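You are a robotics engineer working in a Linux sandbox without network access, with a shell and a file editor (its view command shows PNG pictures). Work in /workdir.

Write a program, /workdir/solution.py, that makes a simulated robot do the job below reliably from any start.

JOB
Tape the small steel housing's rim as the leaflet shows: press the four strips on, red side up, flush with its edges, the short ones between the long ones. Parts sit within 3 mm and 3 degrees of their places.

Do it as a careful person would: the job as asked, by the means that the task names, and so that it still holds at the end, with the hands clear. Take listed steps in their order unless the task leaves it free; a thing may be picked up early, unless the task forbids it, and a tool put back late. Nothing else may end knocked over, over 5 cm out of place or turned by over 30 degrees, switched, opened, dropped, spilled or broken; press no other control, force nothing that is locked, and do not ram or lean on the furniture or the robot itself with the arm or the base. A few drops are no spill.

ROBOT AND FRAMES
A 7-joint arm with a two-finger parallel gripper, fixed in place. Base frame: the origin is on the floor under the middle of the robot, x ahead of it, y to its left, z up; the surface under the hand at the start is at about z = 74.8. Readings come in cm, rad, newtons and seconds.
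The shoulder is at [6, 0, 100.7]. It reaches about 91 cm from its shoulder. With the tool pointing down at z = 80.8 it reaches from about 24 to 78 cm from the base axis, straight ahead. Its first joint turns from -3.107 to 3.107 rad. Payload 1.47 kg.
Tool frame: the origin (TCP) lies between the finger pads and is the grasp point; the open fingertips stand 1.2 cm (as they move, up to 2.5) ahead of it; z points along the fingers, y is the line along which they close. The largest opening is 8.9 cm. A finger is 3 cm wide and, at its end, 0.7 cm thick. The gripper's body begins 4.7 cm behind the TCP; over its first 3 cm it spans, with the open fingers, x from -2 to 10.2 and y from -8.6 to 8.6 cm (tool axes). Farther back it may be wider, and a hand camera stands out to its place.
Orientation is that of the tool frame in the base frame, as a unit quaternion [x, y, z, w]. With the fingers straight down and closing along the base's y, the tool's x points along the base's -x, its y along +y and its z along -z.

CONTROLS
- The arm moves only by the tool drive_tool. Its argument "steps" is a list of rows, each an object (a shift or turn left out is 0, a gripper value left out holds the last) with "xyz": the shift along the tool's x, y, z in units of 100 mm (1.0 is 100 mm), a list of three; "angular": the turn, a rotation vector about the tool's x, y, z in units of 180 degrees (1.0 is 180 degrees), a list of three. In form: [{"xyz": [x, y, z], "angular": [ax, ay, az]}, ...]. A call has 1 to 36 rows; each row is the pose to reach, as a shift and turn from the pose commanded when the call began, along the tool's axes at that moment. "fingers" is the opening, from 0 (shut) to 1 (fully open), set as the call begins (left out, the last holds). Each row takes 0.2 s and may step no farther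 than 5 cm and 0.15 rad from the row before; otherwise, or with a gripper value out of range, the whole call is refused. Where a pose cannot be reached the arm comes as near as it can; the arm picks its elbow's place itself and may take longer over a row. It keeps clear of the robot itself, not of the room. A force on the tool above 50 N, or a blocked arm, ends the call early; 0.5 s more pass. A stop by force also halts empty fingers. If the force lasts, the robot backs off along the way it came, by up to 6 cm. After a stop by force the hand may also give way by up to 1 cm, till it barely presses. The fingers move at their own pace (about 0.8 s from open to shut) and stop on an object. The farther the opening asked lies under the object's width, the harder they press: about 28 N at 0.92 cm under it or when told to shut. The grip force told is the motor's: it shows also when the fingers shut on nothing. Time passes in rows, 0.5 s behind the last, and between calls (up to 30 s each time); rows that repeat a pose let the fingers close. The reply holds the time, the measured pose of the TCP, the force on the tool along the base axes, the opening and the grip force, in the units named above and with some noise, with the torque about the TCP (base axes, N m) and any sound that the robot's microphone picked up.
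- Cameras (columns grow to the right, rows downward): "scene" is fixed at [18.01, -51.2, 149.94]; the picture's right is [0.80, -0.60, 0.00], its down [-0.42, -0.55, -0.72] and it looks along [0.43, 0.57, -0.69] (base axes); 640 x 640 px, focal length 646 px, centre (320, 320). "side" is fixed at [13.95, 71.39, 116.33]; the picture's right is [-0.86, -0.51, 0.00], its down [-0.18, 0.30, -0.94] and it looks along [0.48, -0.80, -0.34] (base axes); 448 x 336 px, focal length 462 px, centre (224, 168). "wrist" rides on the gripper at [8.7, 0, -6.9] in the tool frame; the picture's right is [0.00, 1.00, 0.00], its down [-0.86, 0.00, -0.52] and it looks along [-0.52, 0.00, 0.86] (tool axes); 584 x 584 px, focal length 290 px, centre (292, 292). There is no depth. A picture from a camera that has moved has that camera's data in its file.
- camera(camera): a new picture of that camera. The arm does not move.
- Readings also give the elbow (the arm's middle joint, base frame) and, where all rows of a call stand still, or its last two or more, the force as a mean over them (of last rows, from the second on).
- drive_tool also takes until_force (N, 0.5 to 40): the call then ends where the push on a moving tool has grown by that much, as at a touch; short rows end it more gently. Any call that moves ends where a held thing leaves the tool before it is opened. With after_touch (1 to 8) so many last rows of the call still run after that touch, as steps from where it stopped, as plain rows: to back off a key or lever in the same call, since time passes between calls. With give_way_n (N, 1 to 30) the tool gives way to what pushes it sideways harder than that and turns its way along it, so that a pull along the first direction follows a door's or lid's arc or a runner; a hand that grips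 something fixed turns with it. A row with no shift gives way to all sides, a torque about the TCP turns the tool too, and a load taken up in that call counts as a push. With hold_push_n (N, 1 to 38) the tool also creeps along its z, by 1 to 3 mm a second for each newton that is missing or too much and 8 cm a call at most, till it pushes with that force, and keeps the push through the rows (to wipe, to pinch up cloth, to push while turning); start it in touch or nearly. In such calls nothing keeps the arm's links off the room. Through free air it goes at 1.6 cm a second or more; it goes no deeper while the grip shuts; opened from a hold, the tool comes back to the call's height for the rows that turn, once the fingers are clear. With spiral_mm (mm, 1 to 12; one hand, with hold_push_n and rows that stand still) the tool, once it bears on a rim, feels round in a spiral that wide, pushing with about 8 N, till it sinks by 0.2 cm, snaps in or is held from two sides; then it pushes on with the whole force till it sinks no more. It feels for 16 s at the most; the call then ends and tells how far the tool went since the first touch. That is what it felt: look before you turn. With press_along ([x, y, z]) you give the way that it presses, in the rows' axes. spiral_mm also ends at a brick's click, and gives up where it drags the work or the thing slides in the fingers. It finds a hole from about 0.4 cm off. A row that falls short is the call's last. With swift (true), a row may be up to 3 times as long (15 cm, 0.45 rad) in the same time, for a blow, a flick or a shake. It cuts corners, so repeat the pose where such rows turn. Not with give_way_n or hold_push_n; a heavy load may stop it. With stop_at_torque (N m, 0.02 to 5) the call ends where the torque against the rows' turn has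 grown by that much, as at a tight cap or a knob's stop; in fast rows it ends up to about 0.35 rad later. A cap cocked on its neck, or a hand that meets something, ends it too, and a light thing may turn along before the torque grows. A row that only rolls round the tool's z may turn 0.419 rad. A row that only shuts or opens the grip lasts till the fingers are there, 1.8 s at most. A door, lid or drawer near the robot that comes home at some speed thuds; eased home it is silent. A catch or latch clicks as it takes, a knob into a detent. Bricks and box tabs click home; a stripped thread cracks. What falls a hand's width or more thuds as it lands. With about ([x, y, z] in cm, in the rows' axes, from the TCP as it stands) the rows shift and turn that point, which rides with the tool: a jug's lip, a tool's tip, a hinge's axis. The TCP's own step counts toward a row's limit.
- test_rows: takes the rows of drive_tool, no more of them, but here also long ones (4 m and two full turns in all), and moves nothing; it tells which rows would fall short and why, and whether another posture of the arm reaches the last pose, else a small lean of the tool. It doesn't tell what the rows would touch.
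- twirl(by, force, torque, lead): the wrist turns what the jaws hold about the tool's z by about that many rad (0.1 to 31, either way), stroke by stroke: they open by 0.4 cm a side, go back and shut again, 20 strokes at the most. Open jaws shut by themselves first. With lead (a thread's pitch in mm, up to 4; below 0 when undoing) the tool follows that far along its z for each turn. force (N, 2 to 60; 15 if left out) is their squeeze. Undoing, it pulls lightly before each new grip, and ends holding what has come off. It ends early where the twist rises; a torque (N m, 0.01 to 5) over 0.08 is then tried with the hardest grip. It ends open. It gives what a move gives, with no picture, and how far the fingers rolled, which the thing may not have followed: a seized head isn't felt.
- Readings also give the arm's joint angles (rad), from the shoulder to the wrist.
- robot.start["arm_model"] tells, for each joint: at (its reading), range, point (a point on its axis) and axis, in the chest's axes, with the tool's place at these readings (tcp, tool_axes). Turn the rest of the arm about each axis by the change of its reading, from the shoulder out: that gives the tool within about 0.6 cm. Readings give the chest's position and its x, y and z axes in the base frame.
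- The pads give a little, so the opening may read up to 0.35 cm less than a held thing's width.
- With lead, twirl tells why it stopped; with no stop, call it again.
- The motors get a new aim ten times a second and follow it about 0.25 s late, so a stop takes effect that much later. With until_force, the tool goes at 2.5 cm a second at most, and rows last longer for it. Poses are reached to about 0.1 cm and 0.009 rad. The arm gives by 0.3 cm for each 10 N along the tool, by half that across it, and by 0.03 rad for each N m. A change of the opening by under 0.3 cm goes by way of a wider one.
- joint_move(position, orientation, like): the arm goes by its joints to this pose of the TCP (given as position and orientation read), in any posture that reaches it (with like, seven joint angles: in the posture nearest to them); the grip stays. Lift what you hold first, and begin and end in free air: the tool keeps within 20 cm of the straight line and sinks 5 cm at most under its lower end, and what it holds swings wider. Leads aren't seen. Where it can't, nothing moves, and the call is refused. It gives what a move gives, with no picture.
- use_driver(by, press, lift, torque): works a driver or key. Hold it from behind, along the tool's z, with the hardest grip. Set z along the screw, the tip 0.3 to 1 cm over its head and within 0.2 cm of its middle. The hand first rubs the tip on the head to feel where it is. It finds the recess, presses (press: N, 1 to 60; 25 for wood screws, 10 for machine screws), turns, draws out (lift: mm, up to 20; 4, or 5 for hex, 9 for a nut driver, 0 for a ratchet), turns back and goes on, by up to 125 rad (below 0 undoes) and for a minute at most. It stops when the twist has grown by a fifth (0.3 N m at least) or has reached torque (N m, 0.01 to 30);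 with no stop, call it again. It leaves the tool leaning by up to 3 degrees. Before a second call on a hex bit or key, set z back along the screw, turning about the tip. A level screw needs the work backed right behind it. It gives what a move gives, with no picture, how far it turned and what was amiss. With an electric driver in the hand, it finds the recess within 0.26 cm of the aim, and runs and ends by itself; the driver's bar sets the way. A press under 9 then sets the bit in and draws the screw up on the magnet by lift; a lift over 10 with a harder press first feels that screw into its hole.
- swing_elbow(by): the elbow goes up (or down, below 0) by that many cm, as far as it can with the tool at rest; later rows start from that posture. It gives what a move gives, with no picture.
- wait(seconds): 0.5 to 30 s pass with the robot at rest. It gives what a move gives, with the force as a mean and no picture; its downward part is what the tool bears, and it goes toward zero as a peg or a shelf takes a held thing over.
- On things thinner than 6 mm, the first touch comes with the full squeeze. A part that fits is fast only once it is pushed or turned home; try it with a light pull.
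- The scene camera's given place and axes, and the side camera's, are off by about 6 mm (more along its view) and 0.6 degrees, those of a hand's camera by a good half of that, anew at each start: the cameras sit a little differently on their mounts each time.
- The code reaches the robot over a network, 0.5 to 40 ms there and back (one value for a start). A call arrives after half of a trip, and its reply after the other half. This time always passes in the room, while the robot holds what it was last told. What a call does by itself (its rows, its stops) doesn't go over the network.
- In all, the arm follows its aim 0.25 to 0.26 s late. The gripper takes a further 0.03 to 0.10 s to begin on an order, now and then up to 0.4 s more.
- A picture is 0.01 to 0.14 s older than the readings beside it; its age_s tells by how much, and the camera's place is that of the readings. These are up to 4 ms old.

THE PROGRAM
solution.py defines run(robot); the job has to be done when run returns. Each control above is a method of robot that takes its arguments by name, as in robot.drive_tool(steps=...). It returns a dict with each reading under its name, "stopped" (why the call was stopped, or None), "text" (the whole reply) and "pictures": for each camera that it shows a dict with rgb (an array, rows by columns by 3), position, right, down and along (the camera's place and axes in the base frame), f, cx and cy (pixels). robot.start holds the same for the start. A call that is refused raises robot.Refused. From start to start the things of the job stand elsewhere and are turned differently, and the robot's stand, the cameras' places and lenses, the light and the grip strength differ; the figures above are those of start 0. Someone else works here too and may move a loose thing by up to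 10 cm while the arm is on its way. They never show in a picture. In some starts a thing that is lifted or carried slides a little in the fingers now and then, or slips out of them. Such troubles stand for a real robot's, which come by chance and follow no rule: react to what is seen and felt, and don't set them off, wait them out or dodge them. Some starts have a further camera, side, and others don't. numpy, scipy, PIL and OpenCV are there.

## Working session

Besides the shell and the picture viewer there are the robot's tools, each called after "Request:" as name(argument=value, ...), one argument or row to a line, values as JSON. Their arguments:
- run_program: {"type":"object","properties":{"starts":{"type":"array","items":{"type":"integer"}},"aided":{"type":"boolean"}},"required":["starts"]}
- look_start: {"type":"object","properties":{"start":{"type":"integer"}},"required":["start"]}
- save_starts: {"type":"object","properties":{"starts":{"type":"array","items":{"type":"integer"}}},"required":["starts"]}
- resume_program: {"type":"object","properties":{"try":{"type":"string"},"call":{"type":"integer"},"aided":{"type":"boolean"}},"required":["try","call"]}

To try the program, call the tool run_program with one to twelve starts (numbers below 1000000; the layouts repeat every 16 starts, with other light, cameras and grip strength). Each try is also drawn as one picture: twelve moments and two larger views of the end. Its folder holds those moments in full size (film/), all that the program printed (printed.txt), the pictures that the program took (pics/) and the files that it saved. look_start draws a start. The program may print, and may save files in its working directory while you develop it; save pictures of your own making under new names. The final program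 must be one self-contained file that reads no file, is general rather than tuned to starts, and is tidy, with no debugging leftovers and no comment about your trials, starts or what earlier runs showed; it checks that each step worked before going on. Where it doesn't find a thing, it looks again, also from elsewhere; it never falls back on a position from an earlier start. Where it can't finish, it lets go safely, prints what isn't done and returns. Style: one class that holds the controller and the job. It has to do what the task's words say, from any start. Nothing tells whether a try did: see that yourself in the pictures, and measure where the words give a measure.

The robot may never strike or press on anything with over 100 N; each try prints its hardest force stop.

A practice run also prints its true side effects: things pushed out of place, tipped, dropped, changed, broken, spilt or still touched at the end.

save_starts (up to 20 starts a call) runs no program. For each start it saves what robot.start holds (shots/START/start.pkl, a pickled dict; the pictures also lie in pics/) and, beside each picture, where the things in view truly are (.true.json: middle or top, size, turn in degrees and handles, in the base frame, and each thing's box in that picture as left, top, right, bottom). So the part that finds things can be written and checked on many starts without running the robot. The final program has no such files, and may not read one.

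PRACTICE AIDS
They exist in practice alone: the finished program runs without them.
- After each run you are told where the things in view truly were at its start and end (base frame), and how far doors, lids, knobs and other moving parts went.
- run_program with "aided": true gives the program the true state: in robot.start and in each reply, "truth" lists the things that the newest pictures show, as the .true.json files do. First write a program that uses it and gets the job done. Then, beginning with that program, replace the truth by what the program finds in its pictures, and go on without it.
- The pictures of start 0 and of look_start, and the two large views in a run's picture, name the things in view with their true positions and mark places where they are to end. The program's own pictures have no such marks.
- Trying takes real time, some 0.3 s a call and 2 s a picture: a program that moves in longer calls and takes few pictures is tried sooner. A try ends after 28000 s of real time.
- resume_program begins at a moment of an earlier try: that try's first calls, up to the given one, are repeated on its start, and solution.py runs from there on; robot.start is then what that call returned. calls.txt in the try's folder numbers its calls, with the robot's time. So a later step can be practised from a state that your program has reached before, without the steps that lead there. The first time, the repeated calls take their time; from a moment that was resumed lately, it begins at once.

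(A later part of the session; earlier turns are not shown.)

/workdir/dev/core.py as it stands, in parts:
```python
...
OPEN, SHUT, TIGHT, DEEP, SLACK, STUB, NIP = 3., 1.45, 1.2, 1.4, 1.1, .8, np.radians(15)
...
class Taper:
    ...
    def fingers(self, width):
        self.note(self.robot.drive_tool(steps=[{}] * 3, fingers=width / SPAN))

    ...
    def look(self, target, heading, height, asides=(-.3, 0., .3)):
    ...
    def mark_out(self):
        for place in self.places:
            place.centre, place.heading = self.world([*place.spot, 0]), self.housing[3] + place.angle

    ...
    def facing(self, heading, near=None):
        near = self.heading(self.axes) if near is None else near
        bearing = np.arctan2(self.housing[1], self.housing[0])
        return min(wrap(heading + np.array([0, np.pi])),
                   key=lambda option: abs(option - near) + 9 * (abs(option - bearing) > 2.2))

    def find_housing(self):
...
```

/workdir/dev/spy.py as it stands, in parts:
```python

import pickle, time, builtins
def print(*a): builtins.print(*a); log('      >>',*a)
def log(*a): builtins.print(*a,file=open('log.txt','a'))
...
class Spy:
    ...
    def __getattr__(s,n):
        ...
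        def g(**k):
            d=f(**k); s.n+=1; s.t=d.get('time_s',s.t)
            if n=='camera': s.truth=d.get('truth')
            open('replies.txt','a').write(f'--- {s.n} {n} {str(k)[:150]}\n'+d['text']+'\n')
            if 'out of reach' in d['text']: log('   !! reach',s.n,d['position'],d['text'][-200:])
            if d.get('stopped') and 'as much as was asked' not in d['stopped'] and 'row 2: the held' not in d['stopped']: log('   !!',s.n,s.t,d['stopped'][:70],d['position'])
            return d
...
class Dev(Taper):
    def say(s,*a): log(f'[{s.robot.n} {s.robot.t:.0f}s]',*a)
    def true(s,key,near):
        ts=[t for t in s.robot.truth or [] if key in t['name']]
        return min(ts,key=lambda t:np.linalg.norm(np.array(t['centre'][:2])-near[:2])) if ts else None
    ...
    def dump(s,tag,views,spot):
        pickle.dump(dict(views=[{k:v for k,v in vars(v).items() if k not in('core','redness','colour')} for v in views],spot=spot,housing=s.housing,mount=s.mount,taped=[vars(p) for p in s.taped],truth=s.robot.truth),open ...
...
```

```bash
cd /workdir; cut -c1-230 runs/048_start2/log.txt
```

```text
[19 36s] housing [62.3  -9.68 82.19] -90.26 [ 0.16 -0.01  0.45]
[25 43s] find at [-27.   2.  -4.] [(23.8, 0.98, 1.0), (23.8, 0.99, 1.0)]
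[25 43s] strip [-29.83   1.44  -6.97] [ 89.   0. -33. -37. -18.   7.  32.  34.  25.]
[30 56s] picked arcs [0.5 3.7] depth [0.45 1.67] head 89.0 1.9 13.5
[38 75s]   settled 1 [-0.01  0.02 -0.1 ] [ 0.41 -0.08 -0.06]
[39 75s]   hand low rel [ 0.   -2.13  1.16] -90.0 8 [-0.14  2.46] 1.9 13.7
[47 84s] INSPECT near long strip [0.15 0.15] H [62.24 -9.79] -90.25 seen [0.01 0.13] yaw -0.3 top 0.35 m 1.0 true (array([0.1 , 0.07]), -90.0, [82.2, 82.5], [62.2, -9.7])
[91 136s] INSPECT near long strip [0.16 0.11] H [62.34 -9.82] -90.52 seen [0.01 0.14] yaw -0.3 top 0.31 m 1.0 true (array([0.1 , 0.04]), -90.0, [82.2, 82.4], [62.3, -9.7])
[97 143s] find at [-28.34   7.27  -4.52] [(23.8, 0.99, 1.0)]
[97 143s] strip [-28.26   7.29  -6.99] [ 90.   0. -28. -34. -33.  -6.  18.  38.  31.]
[102 156s] picked arcs [-3.7 -0.4] depth [1.64 0.4 ] head 90.0 1.86 14.1
[108 170s]   settled 1 [ 0.05 -0.   -0.01] [ 0.    0.   -0.13]
[109 170s]   hand low rel [0.03 2.22 1.07] -90.0 7 [-0.23  2.47] 1.86 13.8
[117 178s] INSPECT far long strip [0.1 0.1] H [62.34 -9.77] -90.51 seen [ 0.08 -0.04] yaw 0.0 top 0.3 m 1.0 true (array([ 0.1 , -0.04]), -90.0, [82.2, 82.5], [62.3, -9.7])
[161 232s] INSPECT far long strip [0.1  0.05] H [62.36 -9.75] -90.38 seen [ 0.1 -0. ] yaw 0.0 top 0.25 m 1.0 true (array([ 0.  , -0.05]), -90.0, [82.2, 82.4], [62.4, -9.7])
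[167 238s] find at [27.  2. -4.] [(11.4, 1.0, 1.0), (11.4, 0.98, 1.0)]
[167 238s] strip [22.8   1.59 -4.05] [88.  0.  0. -2. -0.  2. -4.]
[171 249s] picked arcs [-1.6  1.3] depth [1.54 1.51] head 88.0 1.88 13.4
[180 266s]   settled 2 [-0.01 -0.01 -0.04] [-0.23 -0.11  0.04]
[181 266s]   hand low rel [ 0.17 -0.04  1.5 ] 180.0 0 [1.4 1.6] 1.88 13.8
[189 274s] INSPECT left short strip [0.21 0.13] H [62.27 -9.8 ] -90.32 seen [ 0.16 -0.09] yaw -0.5 top 0.33 m 1.0 true (array([ 0.04, -0.1 ]), 180.0, [82.2, 82.4], [62.4, -9.7])
      >> left short strip: it is not flush with the rim; laying it again
[195 278s] find at [-11.05   0.11  -0.  ] [(11.4, 0.98, 1.0)]
[195 278s] strip [-10.92   0.2    0.17] [179.  -1.  -1.  -0.   1.   1.   0.]
[195 278s]   peel
   !! 201 293.9 stopped in row 26: the held thing left the tool; the commanded pose is [57.61, 1.18, 85.84]
[203 306s] picked arcs [-4.48 -3.88] depth [0.12 0.27] head -1.0 1.9 27.6
   !! 211 314.9 stopped in row 2: the force on the tool passed its limit at 53 N (the  [57.55, 1.34, 85.64]
[213 317s]   settled 8 [0.18 0.08 0.43] [ 0.15 -0.52 -0.28]
[214 317s]   hand low rel [ 4.97 -0.11  0.23] 178.0 2 [0.03 0.43] 2.02 28.3
[222 325s] INSPECT left short strip [0.48 1.03] H [62.12 -9.8 ] -89.76 seen [ 0.41 -0.03] yaw -2.1 top 1.23 m 1.0 true (array([ 0.05, -0.1 ]), 178.0, [83.2, 83.6], [62.5, -9.7])
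      >> left short strip: it is not flush with the rim; laying it again
[228 330s] find at [-11.     0.26  -0.  ] [(11.4, 0.96, 0.89)]
[234 336s] find at [-10.98   0.4    1.22] [(11.4, 0.98, 0.89)]
[234 336s] strip [-10.99   0.4    1.2 ] [178.  -3.  -3.   0.   2.   0.   1.]
[240 358s] picked arcs [-1.8  1.1] depth [1.25 1.19] head -1.0 2.18 20.0
[245 364s]   settled 3 [ 0.01 -0.02 -0.02] [ 0.11  0.   -0.01]
[246 364s]   hand low rel [0.21 0.02 0.88] -180.0 2 [0.68 0.98] 1.98 16.0
[254 372s] INSPECT left short strip [0.44 1.03] H [62.   -9.82] -88.29 seen [ 0.37 -0.03] yaw -2.0 top 1.23 m 0.98 true (array([ 0.13, -0.1 ]), -180.0, [83.1, 83.4], [62.3, -9.7])
      >> left short strip: it is not flush with the rim; laying it again
[260 376s] find at [-11.01   0.4   -0.  ] [(11.4, 0.99, 0.89)]
[266 383s] find at [-10.96   0.36   1.13] [(11.4, 0.98, 0.91)]
[266 383s] strip [-10.96   0.36   1.1 ] [180.  -3.  -1.   0.   1.   1.   1.]
[271 402s] picked arcs [-1.6  1.3] depth [1.59 1.57] head -0.0 2.13 19.8
[274 406s]   settled 1 [ 0.02 -0.01 -0.04] [ 0.34  0.01 -0.1 ]
[275 406s]   hand low rel [0.17 0.04 1.  ] -179.0 3 [0.8 1.2] 2.01 17.0
[283 415s] INSPECT left short strip [0.69 1.08] H [61.74 -9.94] -87.04 seen [0.6  0.13] yaw -2.3 top 1.28 m 1.0 true (array([ 0.17, -0.09]), -179.0, [83.1, 83.6], [62.2, -9.7])
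      >> left short strip: it is not flush with the rim; laying it again
[289 419s] find at [-11.11   0.5   -0.  ] [(11.4, 1.0, 0.83)]
[295 425s] find at [-11.09   0.58   1.21] [(11.4, 1.0, 0.83)]
[295 425s] strip [-11.09   0.58   1.21] [181.  -3.   1.   2.  -1.   2.   2.]
[301 447s] picked arcs [-1.3  1.6] depth [1.53 1.53] head 1.0 2.2 28.2
[311 458s]   settled 8 [-0.02  0.12 -0.01] [ 0.01 -0.23  0.02]
[312 458s]   hand low rel [-0.11  0.03  1.17] -178.0 3 [0.97 1.37] 2.08 17.0
[320 466s] INSPECT left short strip [0.46 1.13] H [61.52 -9.86] -85.87 seen [0.34 0.1 ] yaw -2.2 top 1.33 m 1.0 true (array([ 0.09, -0.07]), -178.0, [83.2, 83.6], [62.0, -9.6])
      >> left short strip: it is not flush with the rim; laying it again
[326 470s] find at [-10.9    0.44  -0.  ] [(11.4, 0.95, 0.83)]
[332 476s] find at [-11.06   0.57   1.27] [(11.4, 0.97, 0.83)]
[332 476s] strip [-11.06   0.57   1.25] [-178.   -2.    0.    2.   -1.    2.    1.]
[338 497s] picked arcs [-4.4 -1.5] depth [1.45 1.35] head 2.0 2.14 27.5
   !! 348 509.2 stopped in row 2: the force on the tool passed its limit at 54 N (the  [57.84, 1.61, 84.99]
[349 510s]   settled 8 [0.09 0.61 0.44] [ 0.12 -0.22  0.34]
[350 510s]   hand low rel [3.35 0.19 1.12] -177.0 4 [0.82 1.52] 2.12 18.6
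[358 519s] INSPECT left short strip [0.51 1.34] H [61.5  -9.36] -86.02 seen [0.42 0.15] yaw -1.6 top 1.54 m 0.97 true (array([ 0.06, -0.17]), -177.0, [83.2, 83.7], [61.9, -9.0])
      >> left short strip: it is not flush with the rim; laying it again
[364 523s] find at [-10.5   -0.04  -0.  ] [(11.4, 0.95, 0.87)]
[370 529s] find at [-11.11   0.45   1.32] [(11.4, 1.0, 0.89)]
[370 529s] strip [-11.11   0.44   1.29] [182.  -3.  -1.   2.  -0.   1.   5.]
[382 557s] picked arcs [-1.3  1.6] depth [1.3  1.29] head 3.0 2.15 20.0
[392 568s]   settled 8 [0.09 0.38 0.15] [-0.1  -0.46 -0.08]
[393 568s]   hand low rel [-0.18 -0.01  1.01] -177.0 3 [0.81 1.31] 2.04 17.0
[401 576s] INSPECT left short strip [0.66 1.43] H [61.3  -9.06] -84.71 seen [ 0.58 -0.02] yaw -2.4 top 1.63 m 0.97 true (array([ 0.21, -0.15]), -177.0, [83.3, 83.8], [61.7, -8.8])
      >> left short strip: it is not flush with the rim; laying it again
[407 581s] find at [-10.68   0.42  -0.  ] [(11.4, 0.97, 0.83)]
[413 588s] find at [-10.98   0.56   1.32] [(11.4, 0.99, 0.83)]
[413 588s] strip [-10.99   0.56   1.28] [-177.   -3.   -1.   -0.    1.    1.    3.]
[422 616s] picked arcs [-1.7  1.2] depth [1.46 1.41] head 3.0 2.15 19.7
[432 626s]   settled 8 [-0.14  0.12 -0.1 ] [-0.02  0.34  0.33]
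[433 626s]   hand low rel [1.12 0.11 1.16] -177.0 2 [0.86 1.46] 2.14 19.4
[441 635s] INSPECT left short strip [0.7  1.29] H [61.3  -9.26] -85.24 seen [0.52 0.31] yaw -1.9 top 1.49 m 0.97 true (array([ 0.01, -0.06]), -177.0, [83.2, 83.7], [61.8, -8.8])
      >> left short strip: it is not flush with the rim; laying it again
[447 640s] find at [-11.19  -0.09  -0.  ] [(11.4, 0.97, 0.83)]
[453 646s] find at [-11.26   0.53   1.25] [(11.4, 0.97, 0.83)]
[453 646s] strip [-11.27   0.53   1.18] [-177.   -3.    1.   -1.    1.    2.    4.]
[459 667s] picked arcs [-1.6  1.3] depth [1.4  1.33] head 3.0 2.22 27.9
[469 678s]   settled 8 [0.15 0.6  0.46] [ 0.12 -0.22  0.28]
[470 678s]   hand low rel [0.24 0.01 1.3 ] -176.0 5 [1.  1.6] 2.13 18.6
[478 687s] INSPECT left short strip [0.85 1.31] H [61.29 -8.96] -84.46 seen [0.49 0.5 ] yaw -2.1 top 1.51 m 0.8 true (array([ 0.06, -0.15]), -176.0, [83.2, 83.8], [61.7, -8.3])
      >> left short strip: it is not flush with the rim; laying it again
[484 692s] find at [-10.7    0.14  -0.  ] [(23.8, 0.93, 0.47)]
[490 700s] find at [-11.31   4.85   1.  ] [(11.4, 0.97, 0.87)]
[496 705s] find at [-11.48   0.55   1.36] [(11.4, 0.97, 0.83)]
[496 705s] strip [-11.48   0.55   1.32] [-177.   -3.   -2.    2.    1.    2.    3.]
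[502 727s] picked arcs [-1.6  1.3] depth [1.36 1.29] head 4.0 2.16 20.2
[512 738s]   settled 8 [0.11 0.78 0.35] [ 0.59 -0.32  0.31]
[513 738s]   hand low rel [0.21 0.04 1.11] -175.0 4 [0.91 1.41] 2.11 22.5
[521 747s] INSPECT left short strip [inf inf] H [61.43 -9.04] -85.16 seen [0. 0.] yaw -0.0 top 0.2 m 0.0 true (array([ 0.13, -0.16]), -177.0, [83.2, 83.8], [61.7, -7.7])
      >> left short strip: it is not flush with the rim; laying it again
[527 752s] find at [-11.1   -0.27  -0.  ] [(23.8, 0.96, 0.52)]
[533 759s] find at [-11.97   4.69   0.94] [(11.4, 0.9, 0.91)]
[539 764s] find at [-12.1    0.45   1.39] [(23.8, 0.87, 0.48)]
[539 764s] strip [-12.1    0.45   1.37] [-177.   -4.    3.    1.    1.    3.    1.]
[545 784s] picked arcs [-1.6  1.3] depth [1.6  1.53] head 3.0 2.17 27.6
[555 795s]   settled 8 [0.14 0.17 0.26] [ 0.02 -0.46 -0.02]
[556 795s]   hand low rel [0.23 0.02 1.2 ] -176.0 4 [1.  1.5] 2.14 18.2
[564 803s] INSPECT left short strip [0.62 1.35] H [61.27 -8.78] -84.63 seen [0.56 0.03] yaw -2.2 top 1.55 m 0.95 true (array([ 0.13, -0.15]), -177.0, [83.3, 83.8], [61.7, -8.6])
      >> left short strip: it is not flush with the rim; laying it again
[570 807s] find at [-10.73   0.25  -0.  ] [(11.4, 1.0, 0.83)]
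[576 813s] find at [-10.98   0.54   1.34] [(11.4, 1.0, 0.83)]
[576 813s] strip [-10.98   0.53   1.26] [-177.   -3.   -0.   -2.    2.    2.    4.]
[582 835s] picked arcs [-1.7  1.2] depth [1.25 1.15] head 3.0 2.13 19.9
[592 846s]   settled 8 [0.1  0.63 0.04] [ 1.25  0.17 -0.33]
[593 846s]   hand low rel [0.31 0.12 1.12] -176.0 3 [0.82 1.32] 2.05 16.4
[601 854s] INSPECT left short strip [1.11 1.43] H [61.1  -8.71] -83.31 seen [0.73 0.62] yaw -2.5 top 1.63 m 0.97 true (array([ 0.18, -0.13]), -176.0, [83.3, 83.8], [61.5, -7.9])
      >> left short strip: it is not flush with the rim; laying it again
[607 858s] find at [-10.91   0.41  -0.  ] [(23.8, 0.93, 0.47)]
[613 865s] find at [-11.36   4.88   1.02] [(11.4, 0.97, 0.83)]
[619 870s] find at [-11.56   0.66   1.37] []
[619 870s] strip [-11.56   0.66   1.33] [-176.   -4.   -2.    1.    1.    2.    3.]
[625 891s] picked arcs [-1.   1.9] depth [1.22 1.15] head 4.0 2.17 20.3
      >> left short strip: the hand did not get to where it was sent; trying again
[629 895s] DROP at [-12.12   0.65   2.85] holding True
[630 895s]      long  [-1.39 -6.59  0.91] -84.0 3 [82.4, 83.8]
[630 895s]      long  [-1.06  7.37  0.71] -84.0 3 [82.2, 83.6]
[630 895s]      short [-12.17   0.22   1.41] -174.0 3 [83.3, 83.9]
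[641 907s] find at [-12.14   0.7   -6.  ] []
[647 913s] find at [-11.56   0.66   1.37] [(23.8, 0.87, 0.52)]
[653 919s] find at [-12.1    4.49   1.12] [(23.8, 0.86, 0.45)]
[659 924s] find at [-12.3   -3.37   1.34] [(23.8, 0.96, 0.47)]
[665 932s] find at [25.14  5.82 -4.09] [(11.4, 1.0, 1.0)]
[665 932s] strip [25.05  5.83 -4.02] [91.  1.  3. -1. -1.  2. -2.]
[669 942s] picked arcs [-1.6  1.3] depth [0.81 1.25] head 91.0 1.85 13.9
   !! 677 959.0 stopped in row 2: the force on the tool passed its limit at 55 N (the  [60.01, 2.23, 86.2]
      >> left short strip: the hand did not get to where it was sent; trying again
[677 959s] DROP at [-10.99   0.19   4.01] holding True
[678 959s]      long  [-1.39 -6.59  0.81] -84.0 3 [82.4, 83.7]
[678 959s]      long  [-1.05  7.47  0.71] -84.0 3 [82.2, 83.6]
[678 959s]      short [-12.26   0.33   1.31] -174.0 3 [83.3, 83.8]
[678 959s]      short [-11.05   0.29   2.61] -173.0 5 [84.2, 85.4]
[688 970s] find at [-11.05   0.07  -6.  ] []
[694 978s] find at [25.05  5.83 -4.01] []
[700 984s] find at [27.  2. -4.] []
[706 992s] find at [-27.   2.  -4.] []
[712 999s] find at [  0. -18.  -4.] []
[718 1007s] find at [ 0.  0. -4.] []
[724 1018s] find at [ 25. -20.  -4.] []
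[730 1026s] find at [-25. -20.  -4.] []
   !! reach 735 [59.74, -41.01, 97.23] rad)
joints allow a turn about the tool's z of: [4.363, -1.745]
chest position: [0.0, 0.01, 100.69]
chest axes: [[1.0, 0.0, 0.0], [0.0, 1.0, 0.0], [0.0, 0.0, 1.0]]
stops so far: 3, the hardest at 55 N
   !! reach 736 [59.8, -41.04, 97.24] rad)
joints allow a turn about the tool's z of: [4.363, -1.745]
chest position: [0.0, 0.01, 100.69]
chest axes: [[1.0, 0.0, 0.0], [0.0, 1.0, 0.0], [0.0, 0.0, 1.0]]
stops so far: 3, the hardest at 55 N
   !! reach 737 [59.95, -41.04, 97.27] rad)
joints allow a turn about the tool's z of: [4.363, -1.745]
chest position: [0.0, 0.01, 100.69]
chest axes: [[1.0, 0.0, 0.0], [0.0, 1.0, 0.0], [0.0, 0.0, 1.0]]
stops so far: 3, the hardest at 55 N
      >> left short strip: the hand did not get to where it was sent; trying again
   !! reach 739 [60.04, -40.89, 98.09] rad)
joints allow a turn about the tool's z of: [4.363, -1.745]
chest position: [0.0, 0.01, 100.69]
chest axes: [[1.0, 0.0, 0.0], [0.0, 1.0, 0.0], [0.0, 0.0, 1.0]]
stops so far: 3, the hardest at 55 N
[746 1046s] find at [27.  2. -4.] []
[752 1054s] find at [-27.   2.  -4.] []
[758 1060s] find at [  0. -18.  -4.] []
[764 1070s] find at [ 0.  0. -4.] [(11.4, 0.97, 0.48)]
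[770 1081s] find at [-7.14  7.62  1.23] []
   !! reach 773 [50.77, -35.76, 104.47] rad)
joints allow a turn about the tool's z of: [2.793, -3.316]
chest position: [0.0, 0.01, 100.69]
chest axes: [[1.0, 0.0, 0.0], [0.0, 1.0, 0.0], [0.0, 0.0, 1.0]]
stops so far: 3, the hardest at 55 N
   !! reach 774 [50.77, -35.74, 104.44] rad)
joints allow a turn about the tool's z of: [2.793, -3.316]
chest position: [0.0, 0.01, 100.69]
chest axes: [[1.0, 0.0, 0.0], [0.0, 1.0, 0.0], [0.0, 0.0, 1.0]]
stops so far: 3, the hardest at 55 N
   !! reach 775 [50.62, -35.71, 104.41] rad)
joints allow a turn about the tool's z of: [2.793, -3.316]
chest position: [0.0, 0.01, 100.69]
chest axes: [[1.0, 0.0, 0.0], [0.0, 1.0, 0.0], [0.0, 0.0, 1.0]]
stops so far: 3, the hardest at 55 N
      >> left short strip: the hand did not get to where it was sent; trying again
   !! reach 777 [50.63, -35.71, 104.73] rad)
joints allow a turn about the tool's z of: [2.793, -3.316]
chest position: [0.0, 0.01, 100.69]
chest axes: [[1.0, 0.0, 0.0], [0.0, 1.0, 0.0], [0.0, 0.0, 1.0]]
stops so far: 3, the hardest at 55 N
[784 1098s] find at [27.  2. -4.] []
[790 1105s] find at [-27.   2.  -4.] []
[796 1112s] find at [  0. -18.  -4.] [(11.4, 0.8, 0.46)]
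[802 1121s] find at [-7.12  7.66  1.17] []
[808 1129s] find at [ 0.  0. -4.] []
   !! reach 811 [50.68, -35.85, 104.17] rad)
joints allow a turn about the tool's z of: [2.793, -3.316]
chest position: [0.0, -0.0, 100.69]
chest axes: [[1.0, 0.0, 0.0], [0.0, 1.0, 0.0], [0.0, 0.0, 1.0]]
stops so far: 3, the hardest at 55 N
   !! reach 812 [50.68, -35.9, 104.17] rad)
joints allow a turn about the tool's z of: [2.793, -3.316]
chest position: [0.0, 0.01, 100.69]
chest axes: [[1.0, 0.0, 0.0], [0.0, 1.0, 0.0], [0.0, 0.0, 1.0]]
stops so far: 3, the hardest at 55 N
   !! reach 813 [50.54, -35.88, 104.19] rad)
joints allow a turn about the tool's z of: [2.793, -3.316]
chest position: [0.0, 0.01, 100.69]
chest axes: [[1.0, 0.0, 0.0], [0.0, 1.0, 0.0], [0.0, 0.0, 1.0]]
stops so far: 3, the hardest at 55 N
      >> left short strip: the hand did not get to where it was sent; trying again
< truncated lines 217-499 >
...ind at [-27.   2.  -4.] []
[1201 1663s] find at [  0. -18.  -4.] []
[1207 1674s] find at [ 0.  0. -4.] []
   !! reach 1210 [50.46, -35.87, 104.38] rad)
joints allow a turn about the tool's z of: [2.793, -3.316]
chest position: [0.0, 0.01, 100.69]
chest axes: [[1.0, 0.0, 0.0], [0.0, 1.0, 0.0], [0.0, 0.0, 1.0]]
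stops so far: 3, the hardest at 55 N
   !! reach 1211 [50.42, -35.91, 104.33] rad)
joints allow a turn about the tool's z of: [2.793, -3.316]
chest position: [0.0, 0.01, 100.69]
chest axes: [[1.0, 0.0, 0.0], [0.0, 1.0, 0.0], [0.0, 0.0, 1.0]]
stops so far: 3, the hardest at 55 N
   !! reach 1212 [50.42, -35.91, 104.35] rad)
joints allow a turn about the tool's z of: [2.793, -3.316]
chest position: [0.0, 0.01, 100.69]
chest axes: [[1.0, 0.0, 0.0], [0.0, 1.0, 0.0], [0.0, 0.0, 1.0]]
stops so far: 3, the hardest at 55 N
      >> right short strip: the hand did not get to where it was sent; trying again
   !! reach 1214 [50.38, -35.85, 104.48] rad)
joints allow a turn about the tool's z of: [2.793, -3.316]
chest position: [0.0, 0.01, 100.69]
chest axes: [[1.0, 0.0, 0.0], [0.0, 1.0, 0.0], [0.0, 0.0, 1.0]]
stops so far: 3, the hardest at 55 N
[1221 1694s] find at [27.  2. -4.] []
[1227 1702s] find at [-27.   2.  -4.] []
[1233 1708s] find at [  0. -18.  -4.] []
[1239 1719s] find at [ 0.  0. -4.] []
   !! reach 1242 [50.46, -35.95, 104.01] ints allow a turn about the tool's z of: [2.793, -3.316]
chest position: [0.0, 0.01, 100.69]
chest axes: [[1.0, -0.0001, 0.0], [0.0001, 1.0, 0.0], [0.0, 0.0, 1.0]]
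stops so far: 3, the hardest at 55 N
   !! reach 1243 [50.4, -36.01, 103.96] rad)
joints allow a turn about the tool's z of: [2.793, -3.316]
chest position: [0.0, 0.01, 100.69]
chest axes: [[1.0, 0.0, 0.0], [0.0, 1.0, 0.0], [0.0, 0.0, 1.0]]
stops so far: 3, the hardest at 55 N
   !! reach 1244 [50.33, -35.91, 103.98] rad)
joints allow a turn about the tool's z of: [2.793, -3.316]
chest position: [0.0, 0.01, 100.69]
chest axes: [[1.0, 0.0, 0.0], [0.0, 1.0, 0.0], [0.0, 0.0, 1.0]]
stops so far: 3, the hardest at 55 N
      >> right short strip: the hand did not get to where it was sent; trying again
   !! reach 1246 [50.32, -35.92, 104.13] rad)
joints allow a turn about the tool's z of: [2.793, -3.316]
chest position: [0.0, 0.01, 100.69]
chest axes: [[1.0, 0.0, 0.0], [0.0, 1.0, 0.0], [0.0, 0.0, 1.0]]
stops so far: 3, the hardest at 55 N
[1253 1739s] find at [27.  2. -4.] []
[1259 1747s] find at [-27.   2.  -4.] []
[1265 1753s] find at [  0. -18.  -4.] []
[1271 1764s] find at [ 0.  0. -4.] []
   !! reach 1274 [50.41, -35.88, 104.25] ints allow a turn about the tool's z of: [2.793, -3.316]
chest position: [0.0, 0.01, 100.69]
chest axes: [[1.0, -0.0001, 0.0], [0.0001, 1.0, 0.0], [0.0, 0.0, 1.0]]
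stops so far: 3, the hardest at 55 N
   !! reach 1275 [50.43, -35.85, 104.25] w a turn about the tool's z of: [2.793, -3.316]
chest position: [-0.01, 0.01, 100.69]
chest axes: [[1.0, 0.0, 0.0001], [0.0, 1.0, -0.0001], [-0.0001, 0.0001, 1.0]]
stops so far: 3, the hardest at 55 N
   !! reach 1276 [50.33, -35.96, 104.23] rad)
joints allow a turn about the tool's z of: [2.793, -3.316]
chest position: [0.0, 0.01, 100.69]
chest axes: [[1.0, 0.0, 0.0], [0.0, 1.0, 0.0], [0.0, 0.0, 1.0]]
stops so far: 3, the hardest at 55 N
      >> right short strip: the hand did not get to where it was sent; trying again
   !! reach 1278 [50.44, -35.79, 104.62] rad)
joints allow a turn about the tool's z of: [2.793, -3.316]
chest position: [0.0, 0.01, 100.69]
chest axes: [[1.0, 0.0, 0.0], [0.0, 1.0, 0.0], [0.0, 0.0, 1.0]]
stops so far: 3, the hardest at 55 N
[1285 1784s] find at [27.  2. -4.] []
[1291 1792s] find at [-27.   2.  -4.] []
[1297 1799s] find at [  0. -18.  -4.] []
[1303 1808s] find at [ 0.  0. -4.] []
   !! reach 1306 [50.6, -35.93, 104.17] w a turn about the tool's z of: [2.793, -3.316]
chest position: [-0.01, 0.01, 100.69]
chest axes: [[1.0, -0.0001, 0.0001], [0.0001, 1.0, 0.0], [-0.0001, 0.0, 1.0]]
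stops so far: 3, the hardest at 55 N
   !! reach 1307 [50.58, -35.92, 104.13] rad)
joints allow a turn about the tool's z of: [2.793, -3.316]
chest position: [0.0, 0.01, 100.69]
chest axes: [[1.0, 0.0, 0.0], [0.0, 1.0, 0.0], [0.0, 0.0, 1.0]]
stops so far: 3, the hardest at 55 N
   !! reach 1308 [50.44, -35.92, 104.13] rad)
joints allow a turn about the tool's z of: [2.793, -3.316]
chest position: [0.0, 0.01, 100.69]
chest axes: [[1.0, 0.0, 0.0], [0.0, 1.0, 0.0], [0.0, 0.0, 1.0]]
stops so far: 3, the hardest at 55 N
      >> right short strip: the hand did not get to where it was sent; trying again
   !! reach 1310 [50.51, -35.85, 104.42] rad)
joints allow a turn about the tool's z of: [2.793, -3.316]
chest position: [0.0, 0.01, 100.69]
chest axes: [[1.0, 0.0, 0.0], [0.0, 1.0, 0.0], [0.0, 0.0, 1.0]]
stops so far: 3, the hardest at 55 N
[1317 1827s] find at [27.  2. -4.] []
[1323 1836s] find at [-27.   2.  -4.] []
[1329 1842s] find at [  0. -18.  -4.] []
[1335 1852s] find at [ 0.  0. -4.] []
   !! reach 1338 [50.56, -35.98, 104.09] ints allow a turn about the tool's z of: [2.793, -3.316]
chest position: [0.0, 0.01, 100.69]
chest axes: [[1.0, 0.0, -0.0001], [0.0, 1.0, 0.0], [0.0001, 0.0, 1.0]]
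stops so far: 3, the hardest at 55 N
   !! reach 1339 [50.44, -36.08, 104.11] rad)
joints allow a turn about the tool's z of: [2.793, -3.316]
chest position: [0.0, 0.01, 100.69]
chest axes: [[1.0, 0.0, 0.0], [0.0, 1.0, 0.0], [0.0, 0.0, 1.0]]
stops so far: 3, the hardest at 55 N
   !! reach 1340 [50.38, -36.02, 104.12] rad)
joints allow a turn about the tool's z of: [2.793, -3.316]
chest position: [0.0, 0.01, 100.69]
chest axes: [[1.0, 0.0, 0.0], [0.0, 1.0, 0.0], [0.0, 0.0, 1.0]]
stops so far: 3, the hardest at 55 N
      >> right short strip: the hand did not get to where it was sent; trying again
   !! reach 1342 [50.38, -35.94, 104.72] rad)
joints allow a turn about the tool's z of: [2.793, -3.316]
chest position: [0.0, 0.01, 100.69]
chest axes: [[1.0, 0.0, 0.0], [0.0, 1.0, 0.0], [0.0, 0.0, 1.0]]
stops so far: 3, the hardest at 55 N
[1349 1870s] find at [27.  2. -4.] []
[1355 1878s] find at [-27.   2.  -4.] []
[1361 1884s] find at [  0. -18.  -4.] []
[1367 1892s] find at [ 0.  0. -4.] []
   !! reach 1370 [50.91, -35.84, 104.09] w a turn about the tool's z of: [2.793, -3.316]
chest position: [-0.01, 0.01, 100.69]
chest axes: [[1.0, -0.0001, 0.0001], [0.0001, 1.0, 0.0], [-0.0001, 0.0, 1.0]]
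stops so far: 3, the hardest at 55 N
   !! reach 1371 [50.97, -35.78, 103.99] rad)
joints allow a turn about the tool's z of: [2.793, -3.316]
chest position: [0.0, 0.01, 100.69]
chest axes: [[1.0, 0.0, 0.0], [0.0, 1.0, 0.0], [0.0, 0.0, 1.0]]
stops so far: 3, the hardest at 55 N
   !! reach 1372 [50.89, -35.86, 103.98] rad)
joints allow a turn about the tool's z of: [2.793, -3.316]
chest position: [0.0, 0.01, 100.69]
chest axes: [[1.0, 0.0, 0.0], [0.0, 1.0, 0.0], [0.0, 0.0, 1.0]]
stops so far: 3, the hardest at 55 N
      >> right short strip: the hand did not get to where it was sent; trying again
   !! reach 1374 [50.9, -35.73, 104.4] rad)
joints allow a turn about the tool's z of: [2.793, -3.316]
chest position: [0.0, 0.01, 100.69]
chest axes: [[1.0, 0.0, 0.0], [0.0, 1.0, 0.0], [0.0, 0.0, 1.0]]
stops so far: 3, the hardest at 55 N
[1381 1908s] find at [27.  2. -4.] []
[1387 1915s] find at [-27.   2.  -4.] []
[1393 1922s] find at [  0. -18.  -4.] []
[1399 1930s] find at [ 0.  0. -4.] []
   !! reach 1402 [50.87, -35.81, 104.14] ts allow a turn about the tool's z of: [2.793, -3.316]
chest position: [-0.01, 0.01, 100.69]
chest axes: [[1.0, 0.0, 0.0001], [0.0, 1.0, 0.0], [-0.0001, 0.0, 1.0]]
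stops so far: 3, the hardest at 55 N
   !! reach 1403 [50.81, -35.83, 104.18] rad)
joints allow a turn about the tool's z of: [2.793, -3.316]
chest position: [0.0, 0.01, 100.69]
chest axes: [[1.0, 0.0, 0.0], [0.0, 1.0, 0.0], [0.0, 0.0, 1.0]]
stops so far: 3, the hardest at 55 N
   !! reach 1404 [50.71, -35.86, 104.14] rad)
joints allow a turn about the tool's z of: [2.793, -3.316]
chest position: [0.0, 0.01, 100.69]
chest axes: [[1.0, 0.0, 0.0], [0.0, 1.0, 0.0], [0.0, 0.0, 1.0]]
stops so far: 3, the hardest at 55 N
      >> right short strip: the hand did not get to where it was sent; trying again
   !! reach 1406 [50.77, -35.82, 104.39] rad)
joints allow a turn about the tool's z of: [2.793, -3.316]
chest position: [0.0, 0.01, 100.69]
chest axes: [[1.0, 0.0, 0.0], [0.0, 1.0, 0.0], [0.0, 0.0, 1.0]]
stops so far: 3, the hardest at 55 N
[1413 1948s] find at [27.  2. -4.] []
[1419 1956s] find at [-27.   2.  -4.] []
[1425 1962s] find at [  0. -18.  -4.] []
[1431 1970s] find at [ 0.  0. -4.] []
   !! reach 1434 [50.72, -35.82, 104.15] ints allow a turn about the tool's z of: [2.793, -3.316]
chest position: [0.0, 0.01, 100.69]
chest axes: [[1.0, -0.0001, 0.0], [0.0001, 1.0, 0.0], [0.0, 0.0, 1.0]]
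stops so far: 3, the hardest at 55 N
   !! reach 1435 [50.74, -35.8, 104.1] rad)
joints allow a turn about the tool's z of: [2.793, -3.316]
chest position: [0.0, 0.01, 100.69]
chest axes: [[1.0, 0.0, 0.0], [0.0, 1.0, 0.0], [0.0, 0.0, 1.0]]
stops so far: 3, the hardest at 55 N
   !! reach 1436 [50.69, -35.85, 104.09] rad)
joints allow a turn about the tool's z of: [2.793, -3.316]
chest position: [0.0, 0.01, 100.69]
chest axes: [[1.0, 0.0, 0.0], [0.0, 1.0, 0.0], [0.0, 0.0, 1.0]]
stops so far: 3, the hardest at 55 N
      >> right short strip: the hand did not get to where it was sent; trying again
   !! reach 1438 [50.65, -35.75, 104.42] rad)
joints allow a turn about the tool's z of: [2.793, -3.316]
chest position: [0.0, 0.01, 100.69]
chest axes: [[1.0, 0.0, 0.0], [0.0, 1.0, 0.0], [0.0, 0.0, 1.0]]
stops so far: 3, the hardest at 55 N
[1445 1987s] find at [27.  2. -4.] []
[1451 1995s] find at [-27.   2.  -4.] []
[1457 2001s] find at [  0. -18.  -4.] []
[1463 2010s] find at [ 0.  0. -4.] []
   !! reach 1466 [50.54, -35.87, 103.99] ints allow a turn about the tool's z of: [2.793, -3.316]
chest position: [0.0, 0.01, 100.69]
chest axes: [[1.0, -0.0001, 0.0], [0.0001, 1.0, 0.0], [0.0, 0.0, 1.0]]
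stops so far: 3, the hardest at 55 N
   !! reach 1467 [50.55, -35.86, 103.99] rad)
joints allow a turn about the tool's z of: [2.793, -3.316]
chest position: [0.0, 0.01, 100.69]
chest axes: [[1.0, 0.0, 0.0], [0.0, 1.0, 0.0], [0.0, 0.0, 1.0]]
stops so far: 3, the hardest at 55 N
   !! reach 1468 [50.38, -35.85, 103.99] rad)
joints allow a turn about the tool's z of: [2.793, -3.316]
chest position: [0.0, 0.01, 100.69]
chest axes: [[1.0, 0.0, 0.0], [0.0, 1.0, 0.0], [0.0, 0.0, 1.0]]
stops so far: 3, the hardest at 55 N
      >> right short strip: the hand did not get to where it was sent; trying again
   !! reach 1470 [50.41, -35.84, 104.22] rad)
joints allow a turn about the tool's z of: [2.793, -3.316]
chest position: [0.0, 0.01, 100.69]
chest axes: [[1.0, 0.0, 0.0], [0.0, 1.0, 0.0], [0.0, 0.0, 1.0]]
stops so far: 3, the hardest at 55 N
[1477 2026s] find at [27.  2. -4.] []
[1483 2034s] find at [-27.   2.  -4.] []
[1489 2041s] find at [  0. -18.  -4.] []
[1495 2049s] find at [ 0.  0. -4.] []
   !! reach 1498 [51.13, -35.8, 104.06] rad)
joints allow a turn about the tool's z of: [2.793, -3.316]
chest position: [0.0, 0.01, 100.69]
chest axes: [[1.0, 0.0, 0.0], [0.0, 1.0, 0.0], [0.0, 0.0, 1.0]]
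stops so far: 3, the hardest at 55 N
   !! reach 1499 [51.02, -35.84, 104.05] rad)
joints allow a turn about the tool's z of: [2.793, -3.316]
chest position: [0.0, 0.01, 100.69]
chest axes: [[1.0, 0.0, 0.0], [0.0, 1.0, 0.0], [0.0, 0.0, 1.0]]
stops so far: 3, the hardest at 55 N
   !! reach 1500 [50.95, -35.84, 104.06] rad)
joints allow a turn about the tool's z of: [2.793, -3.316]
chest position: [0.0, 0.01, 100.69]
chest axes: [[1.0, 0.0, 0.0], [0.0, 1.0, 0.0], [0.0, 0.0, 1.0]]
stops so far: 3, the hardest at 55 N
      >> right short strip: the hand did not get to where it was sent; trying again
   !! reach 1502 [51.0, -35.79, 104.3] rad)
joints allow a turn about the tool's z of: [2.793, -3.316]
chest position: [0.0, 0.01, 100.69]
chest axes: [[1.0, 0.0, 0.0], [0.0, 1.0, 0.0], [0.0, 0.0, 1.0]]
stops so far: 3, the hardest at 55 N
[1509 2066s] find at [27.  2. -4.] []
[1515 2074s] find at [-27.   2.  -4.] []
[1521 2080s] find at [  0. -18.  -4.] []
[1527 2090s] find at [ 0.  0. -4.] []
   !! reach 1530 [51.09, -35.87, 104.23] ints allow a turn about the tool's z of: [2.793, -3.316]
chest position: [0.0, 0.01, 100.69]
chest axes: [[1.0, -0.0001, 0.0], [0.0001, 1.0, 0.0], [0.0, 0.0, 1.0]]
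stops so far: 3, the hardest at 55 N
   !! reach 1531 [51.04, -35.91, 104.21] rad)
joints allow a turn about the tool's z of: [2.793, -3.316]
chest position: [0.0, 0.01, 100.69]
chest axes: [[1.0, 0.0, 0.0], [0.0, 1.0, 0.0], [0.0, 0.0, 1.0]]
stops so far: 3, the hardest at 55 N
   !! reach 1532 [50.97, -35.86, 104.23] rad)
joints allow a turn about the tool's z of: [2.793, -3.316]
chest position: [0.0, 0.01, 100.69]
chest axes: [[1.0, 0.0, 0.0], [0.0, 1.0, 0.0], [0.0, 0.0, 1.0]]
stops so far: 3, the hardest at 55 N
      >> right short strip: the hand did not get to where it was sent; trying again
   !! reach 1534 [51.04, -35.77, 104.56] rad)
joints allow a turn about the tool's z of: [2.793, -3.316]
chest position: [0.0, 0.01, 100.69]
chest axes: [[1.0, 0.0, 0.0], [0.0, 1.0, 0.0], [0.0, 0.0, 1.0]]
stops so far: 3, the hardest at 55 N
[1541 2109s] find at [27.  2. -4.] []
[1547 2117s] find at [-27.   2.  -4.] []
[1553 2123s] find at [  0. -18.  -4.] []
[1559 2134s] find at [ 0.  0. -4.] []
   !! reach 1562 [50.65, -35.9, 104.17] w a turn about the tool's z of: [2.793, -3.316]
chest position: [-0.01, 0.01, 100.69]
chest axes: [[1.0, -0.0001, 0.0001], [0.0001, 1.0, 0.0], [-0.0001, 0.0, 1.0]]
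stops so far: 3, the hardest at 55 N
   !! reach 1563 [50.67, -35.9, 104.17] rad)
joints allow a turn about the tool's z of: [2.793, -3.316]
chest position: [0.0, 0.01, 100.69]
chest axes: [[1.0, 0.0, 0.0], [0.0, 1.0, 0.0], [0.0, 0.0, 1.0]]
stops so far: 3, the hardest at 55 N
   !! reach 1564 [50.57, -35.98, 104.16] rad)
joints allow a turn about the tool's z of: [2.793, -3.316]
chest position: [0.0, 0.01, 100.69]
chest axes: [[1.0, 0.0, 0.0], [0.0, 1.0, 0.0], [0.0, 0.0, 1.0]]
stops so far: 3, the hardest at 55 N
      >> right short strip: the hand did not get to where it was sent; trying again
   !! reach 1566 [50.65, -35.78, 104.65] rad)
joints allow a turn about the tool's z of: [2.793, -3.316]
chest position: [0.0, 0.01, 100.69]
chest axes: [[1.0, 0.0, 0.0], [0.0, 1.0, 0.0], [0.0, 0.0, 1.0]]
stops so far: 3, the hardest at 55 N
      >> not done: the right short strip, because too many attempts failed
   !! reach 1569 [50.69, -35.7, 104.96] rad)
joints allow a turn about the tool's z of: [2.793, -3.316]
chest position: [0.0, 0.01, 100.69]
chest axes: [[1.0, 0.0, 0.0], [0.0, 1.0, 0.0], [0.0, 0.0, 1.0]]
stops so far: 3, the hardest at 55 N
[1572 2153s] END near long strip (array([0.05, 0.12]), -85.0, [82.4, 83.7], [61.4, -7.3])
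[1572 2153s] END far long strip (array([ 0.05, -0.32]), -85.0, [82.2, 83.6], [61.4, -7.3])
```

```bash
cd /workdir; cat > dev/rep.py <<'EOF'
import sys,re
t=open(sys.argv[1]+'/replies.txt').read().split('--- ')[1:]
for b in t:
    n=int(b.split()[0])
    if int(sys.argv[2])<=n<=int(sys.argv[3]):
        g=lambda k:(re.search(r'^'+k+r': (.*)$',b,re.M) or [0,''])[1]
        st=[l for l in b.split('\n')[1:] if l and not re.match(r'(time_s|position|orientation|force|moment|width|gripper_force|joint|elbow|chest|stops so|taken)',l)]
        print(n,b.split()[1][:6],g('time_s'),g('position'),'F',g('force'),'w',g('width'),g('gripper_force'),' '.join(st)[:110])
EOF
python dev/rep.py runs/048_start2 195 216; ls runs/048_start2/film
```

```text
195 camera   F  w   
196 drive_ 281.0 [57.49, 1.17, 88.28] F [-0.4, -0.6, 0.5] w 2.97 0.1 
197 drive_ 282.1 [57.52, 1.15, 86.39] F [-0.5, -0.2, 0.8] w 2.97 0.0 
198 drive_ 283.1 [57.47, 1.21, 86.17] F [-0.7, -0.2, 0.1] w 2.97 0.0 
199 drive_ 286.4 [57.56, 1.22, 84.81] F [0.6, 0.5, -0.2] w 2.97 0.1 
200 drive_ 288.1 [57.56, 1.29, 84.85] F [-0.7, 1.1, -1.0] w 2.0 22.3 mean force: [-0.12, 1.45, 0.21]
201 drive_ 293.9 [57.61, 1.18, 85.84] F [-2.1, -0.8, -3.7] w 1.97 20.6 stopped in row 26: the held thing left the tool; the commanded pose is now the measured one
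202 drive_ 301.6 [58.56, 1.19, 87.9] F [-0.4, 0.8, 0.6] w 1.9 28.1 
203 drive_ 305.5 [59.06, 1.13, 88.7] F [-0.3, 1.1, 0.3] w 1.9 27.6 
204 drive_ 308.5 [57.36, 1.36, 85.94] F [0.0, 1.1, 3.0] w 1.9 27.7 
205 drive_ 309.4 [57.36, 1.37, 85.89] F [-6.9, 1.6, 18.3] w 1.9 27.6 
206 drive_ 310.3 [57.53, 1.3, 85.85] F [-8.8, 3.4, 26.0] w 2.02 28.1 
207 drive_ 311.3 [57.56, 1.35, 85.75] F [-8.9, 3.2, 34.3] w 2.02 28.2 
208 drive_ 312.2 [57.59, 1.34, 85.63] F [-8.3, 4.6, 41.6] w 2.02 28.1 
209 drive_ 313.1 [57.58, 1.34, 85.63] F [-3.7, 5.4, 44.8] w 2.02 27.9 
210 drive_ 314.0 [57.57, 1.33, 85.62] F [-0.1, 8.2, 47.5] w 2.02 28.1 
211 drive_ 314.9 [57.55, 1.34, 85.64] F [-2.1, -0.2, 2.8] w 2.02 28.5 stopped in row 2: the force on the tool passed its limit at 53 N (the readings are from after the stop); the c
212 drive_ 315.8 [57.55, 1.32, 85.65] F [-3.7, 2.5, 8.9] w 2.02 27.5 
213 drive_ 316.7 [57.53, 1.31, 85.67] F [1.4, 1.0, 14.3] w 2.02 28.3 
214 camera   F  w   
215 drive_ 318.5 [57.52, 1.32, 85.67] F [-0.4, 0.4, 0.1] w 3.41 0.0 mean force: [0.17, 0.38, 0.36]
216 drive_ 320.0 [57.31, 1.08, 87.84] F [0.2, -0.6, 0.0] w 3.41 0.1 
00_0s.png
01_53s.png
02_129s.png
03_204s.png
04_319s.png
05_500s.png
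06_768s.png
07_944s.png
08_1126s.png
09_1392s.png
10_1902s.png
11_2153s.png
```

```bash
cd /workdir; python - <<'EOF'
s=open('dev/spy.py').read()
s=s.replace("if 'out of reach' in d['text']: log('   !! reach',s.n,d['position'],d['text'][-200:])","if 'out of reach' in d['text']: log('   !! reach',s.n,d['position'])\n            if s.n>LIMIT: raise SystemError('dev limit')")
s=s.replace("import pickle, time, builtins","import pickle, time, builtins\nLIMIT=750")
open('dev/spy.py','w').write(s)
EOF
cat > dev/e33.py <<'EOF'

class E(Dev):
    def fit_housing(s,views,housing,reaches,height=None):
        r=Dev.fit_housing(s,views,housing,reaches,height); s.hv=views; s.hh=height; return r
def run(robot):
    h=E(Spy(robot)); h.fingers(OPEN); h.find_housing(); h.mark_out()
    V=list(h.hv); a=h.facing(h.housing[3]+np.pi/2,0.)
    V+=h.look(h.housing[:3],a+np.pi/2,30.,[-.3])
    V+=h.look(h.housing[:3],a,26.,[-.35,.35])
    V+=h.look(h.housing[:3],a-np.pi/2,30.,[-.3])
    for k in (0,1,2,3):
        p=h.places[k]; V+=h.look(p.centre,h.facing(p.heading),8+.85*p.length,(-.2,.2))
    t=h.true('housing',h.housing); h.say('true',t['centre'],t['yaw'])
    pickle.dump(dict(views=[{k:x for k,x in vars(v).items() if k!='colour'} for v in V],housing=h.housing,mount=h.mount,height=h.hh,true=t),open('h.pkl','wb'))
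EOF
cat dev/core.py dev/spy.py dev/e33.py > solution.py
```

```text
(no output)
```

Request:
run_program(
  starts=[2,3,4,6,8,11],
  aided=true,
)

```text
start 2: the program ran to its end; ended at 63 s after 43 calls; force stops 0; side effects: none; picture: runs/049_start2/film.png
truly, at the start (base frame, cm): long foam tape strip middle [63.9, 20.1, 77.7], turned -90.0 degrees; long foam tape strip middle [69.9, 18.5, 77.7], turned -90.0 degrees; short foam tape strip middle [63.8, -32.5, 78.1], turned -91.0 degrees; short foam tape strip middle [69.8, -32.9, 78.1], turned -88.0 degrees; small steel housing middle [62.3, -9.7, 78.7], turned -90.0 degrees
truly, at the end (base frame, cm): long foam tape strip middle [63.9, 20.1, 77.7], turned -90.0 degrees; long foam tape strip middle [69.9, 18.5, 77.7], turned -90.0 degrees; short foam tape strip middle [63.8, -32.5, 78.1], turned -91.0 degrees; short foam tape strip middle [69.8, -32.9, 78.1], turned -88.0 degrees; small steel housing middle [62.3, -9.7, 78.7], turned -90.0 degrees; taping leaflet middle [89.7, -11.1, 87.3], turned -87.0 degrees

start 3: the program ran to its end; ended at 61 s after 43 calls; force stops 0; side effects: none; picture: runs/049_start3/film.png
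truly, at the start (base frame, cm): long foam tape strip middle [63.9, 20.1, 77.7], turned -90.0 degrees; long foam tape strip middle [69.9, 18.5, 77.7], turned -90.0 degrees; short foam tape strip middle [63.8, -32.5, 78.1], turned -91.0 degrees; short foam tape strip middle [69.8, -32.9, 78.1], turned -89.0 degrees; small steel housing middle [62.3, -9.7, 78.7], turned -90.0 degrees
truly, at the end (base frame, cm): long foam tape strip middle [63.9, 20.1, 77.7], turned -90.0 degrees; long foam tape strip middle [69.9, 18.5, 77.7], turned -90.0 degrees; short foam tape strip middle [63.8, -32.5, 78.1], turned -91.0 degrees; short foam tape strip middle [69.8, -32.9, 78.1], turned -89.0 degrees; small steel housing middle [62.3, -9.7, 78.7], turned -90.0 degrees; taping leaflet middle [87.4, 0.0, 87.3], turned -86.0 degrees

start 4: the program ran to its end; ended at 62 s after 43 calls; force stops 0; side effects: none; picture: runs/049_start4/film.png
truly, at the start (base frame, cm): long foam tape strip middle [58.9, 30.1, 77.7], turned -90.0 degrees; long foam tape strip middle [64.9, 28.5, 77.7], turned -90.0 degrees; short foam tape strip middle [58.8, -22.5, 78.1], turned -91.0 degrees; short foam tape strip middle [64.8, -22.9, 78.1], turned -88.0 degrees; small steel housing middle [57.3, 0.3, 78.7], turned -90.0 degrees
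truly, at the end (base frame, cm): long foam tape strip middle [58.9, 30.1, 77.7], turned -90.0 degrees; long foam tape strip middle [64.9, 28.5, 77.7], turned -90.0 degrees; short foam tape strip middle [58.8, -22.5, 78.1], turned -91.0 degrees; short foam tape strip middle [64.8, -22.9, 78.1], turned -88.0 degrees; small steel housing middle [57.3, 0.3, 78.7], turned -90.0 degrees; taping leaflet middle [83.4, 0.2, 87.3], turned -90.0 degrees

start 6: the program ran to its end; ended at 62 s after 43 calls; force stops 0; side effects: none; picture: runs/049_start6/film.png
truly, at the start (base frame, cm): long foam tape strip middle [58.9, 20.1, 77.7], turned -90.0 degrees; long foam tape strip middle [64.9, 18.5, 77.7], turned -90.0 degrees; short foam tape strip middle [58.8, -32.5, 78.1], turned -91.0 degrees; short foam tape strip middle [64.8, -32.9, 78.1], turned -89.0 degrees; small steel housing middle [57.3, -9.7, 78.7], turned -90.0 degrees
truly, at the end (base frame, cm): long foam tape strip middle [58.9, 20.1, 77.7], turned -90.0 degrees; long foam tape strip middle [64.9, 18.5, 77.7], turned -90.0 degrees; short foam tape strip middle [58.8, -32.5, 78.1], turned -91.0 degrees; short foam tape strip middle [64.8, -32.9, 78.1], turned -89.0 degrees; small steel housing middle [57.3, -9.7, 78.7], turned -90.0 degrees; taping leaflet middle [84.1, 0.8, 87.3], turned -84.0 degrees

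start 8: the program ran to its end; ended at 60 s after 43 calls; force stops 0; side effects: none; picture: runs/049_start8/film.png
truly, at the start (base frame, cm): long foam tape strip middle [58.9, 30.1, 77.7], turned -90.0 degrees; long foam tape strip middle [64.9, 28.5, 77.7], turned -90.0 degrees; short foam tape strip middle [58.8, -22.5, 78.1], turned -91.0 degrees; short foam tape strip middle [64.8, -22.9, 78.1], turned -88.0 degrees; small steel housing middle [57.3, 0.3, 78.7], turned -90.0 degrees
truly, at the end (base frame, cm): long foam tape strip middle [58.9, 30.1, 77.7], turned -90.0 degrees; long foam tape strip middle [64.9, 28.5, 77.7], turned -90.0 degrees; short foam tape strip middle [58.8, -22.5, 78.1], turned -91.0 degrees; short foam tape strip middle [64.8, -22.9, 78.1], turned -88.0 degrees; small steel housing middle [57.3, 0.3, 78.7], turned -90.0 degrees; taping leaflet middle [87.4, -4.7, 87.3], turned -91.0 degrees

start 11: the program ran to its end; ended at 62 s after 43 calls; force stops 0; side effects: none; picture: runs/049_start11/film.png
truly, at the start (base frame, cm): long foam tape strip middle [58.9, 30.1, 77.7], turned -90.0 degrees; long foam tape strip middle [64.9, 28.5, 77.7], turned -90.0 degrees; short foam tape strip middle [58.8, -22.5, 78.1], turned -91.0 degrees; short foam tape strip middle [64.8, -22.9, 78.1], turned -89.0 degrees; small steel housing middle [57.3, 0.3, 78.7], turned -90.0 degrees
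truly, at the end (base frame, cm): long foam tape strip middle [58.9, 30.1, 77.7], turned -90.0 degrees; long foam tape strip middle [64.9, 28.5, 77.7], turned -90.0 degrees; short foam tape strip middle [58.8, -22.5, 78.1], turned -91.0 degrees; short foam tape strip middle [64.8, -22.9, 78.1], turned -89.0 degrees; small steel housing middle [57.3, 0.3, 78.7], turned -90.0 degrees; taping leaflet middle [84.3, -0.8, 87.3], turned -97.0 degrees
```

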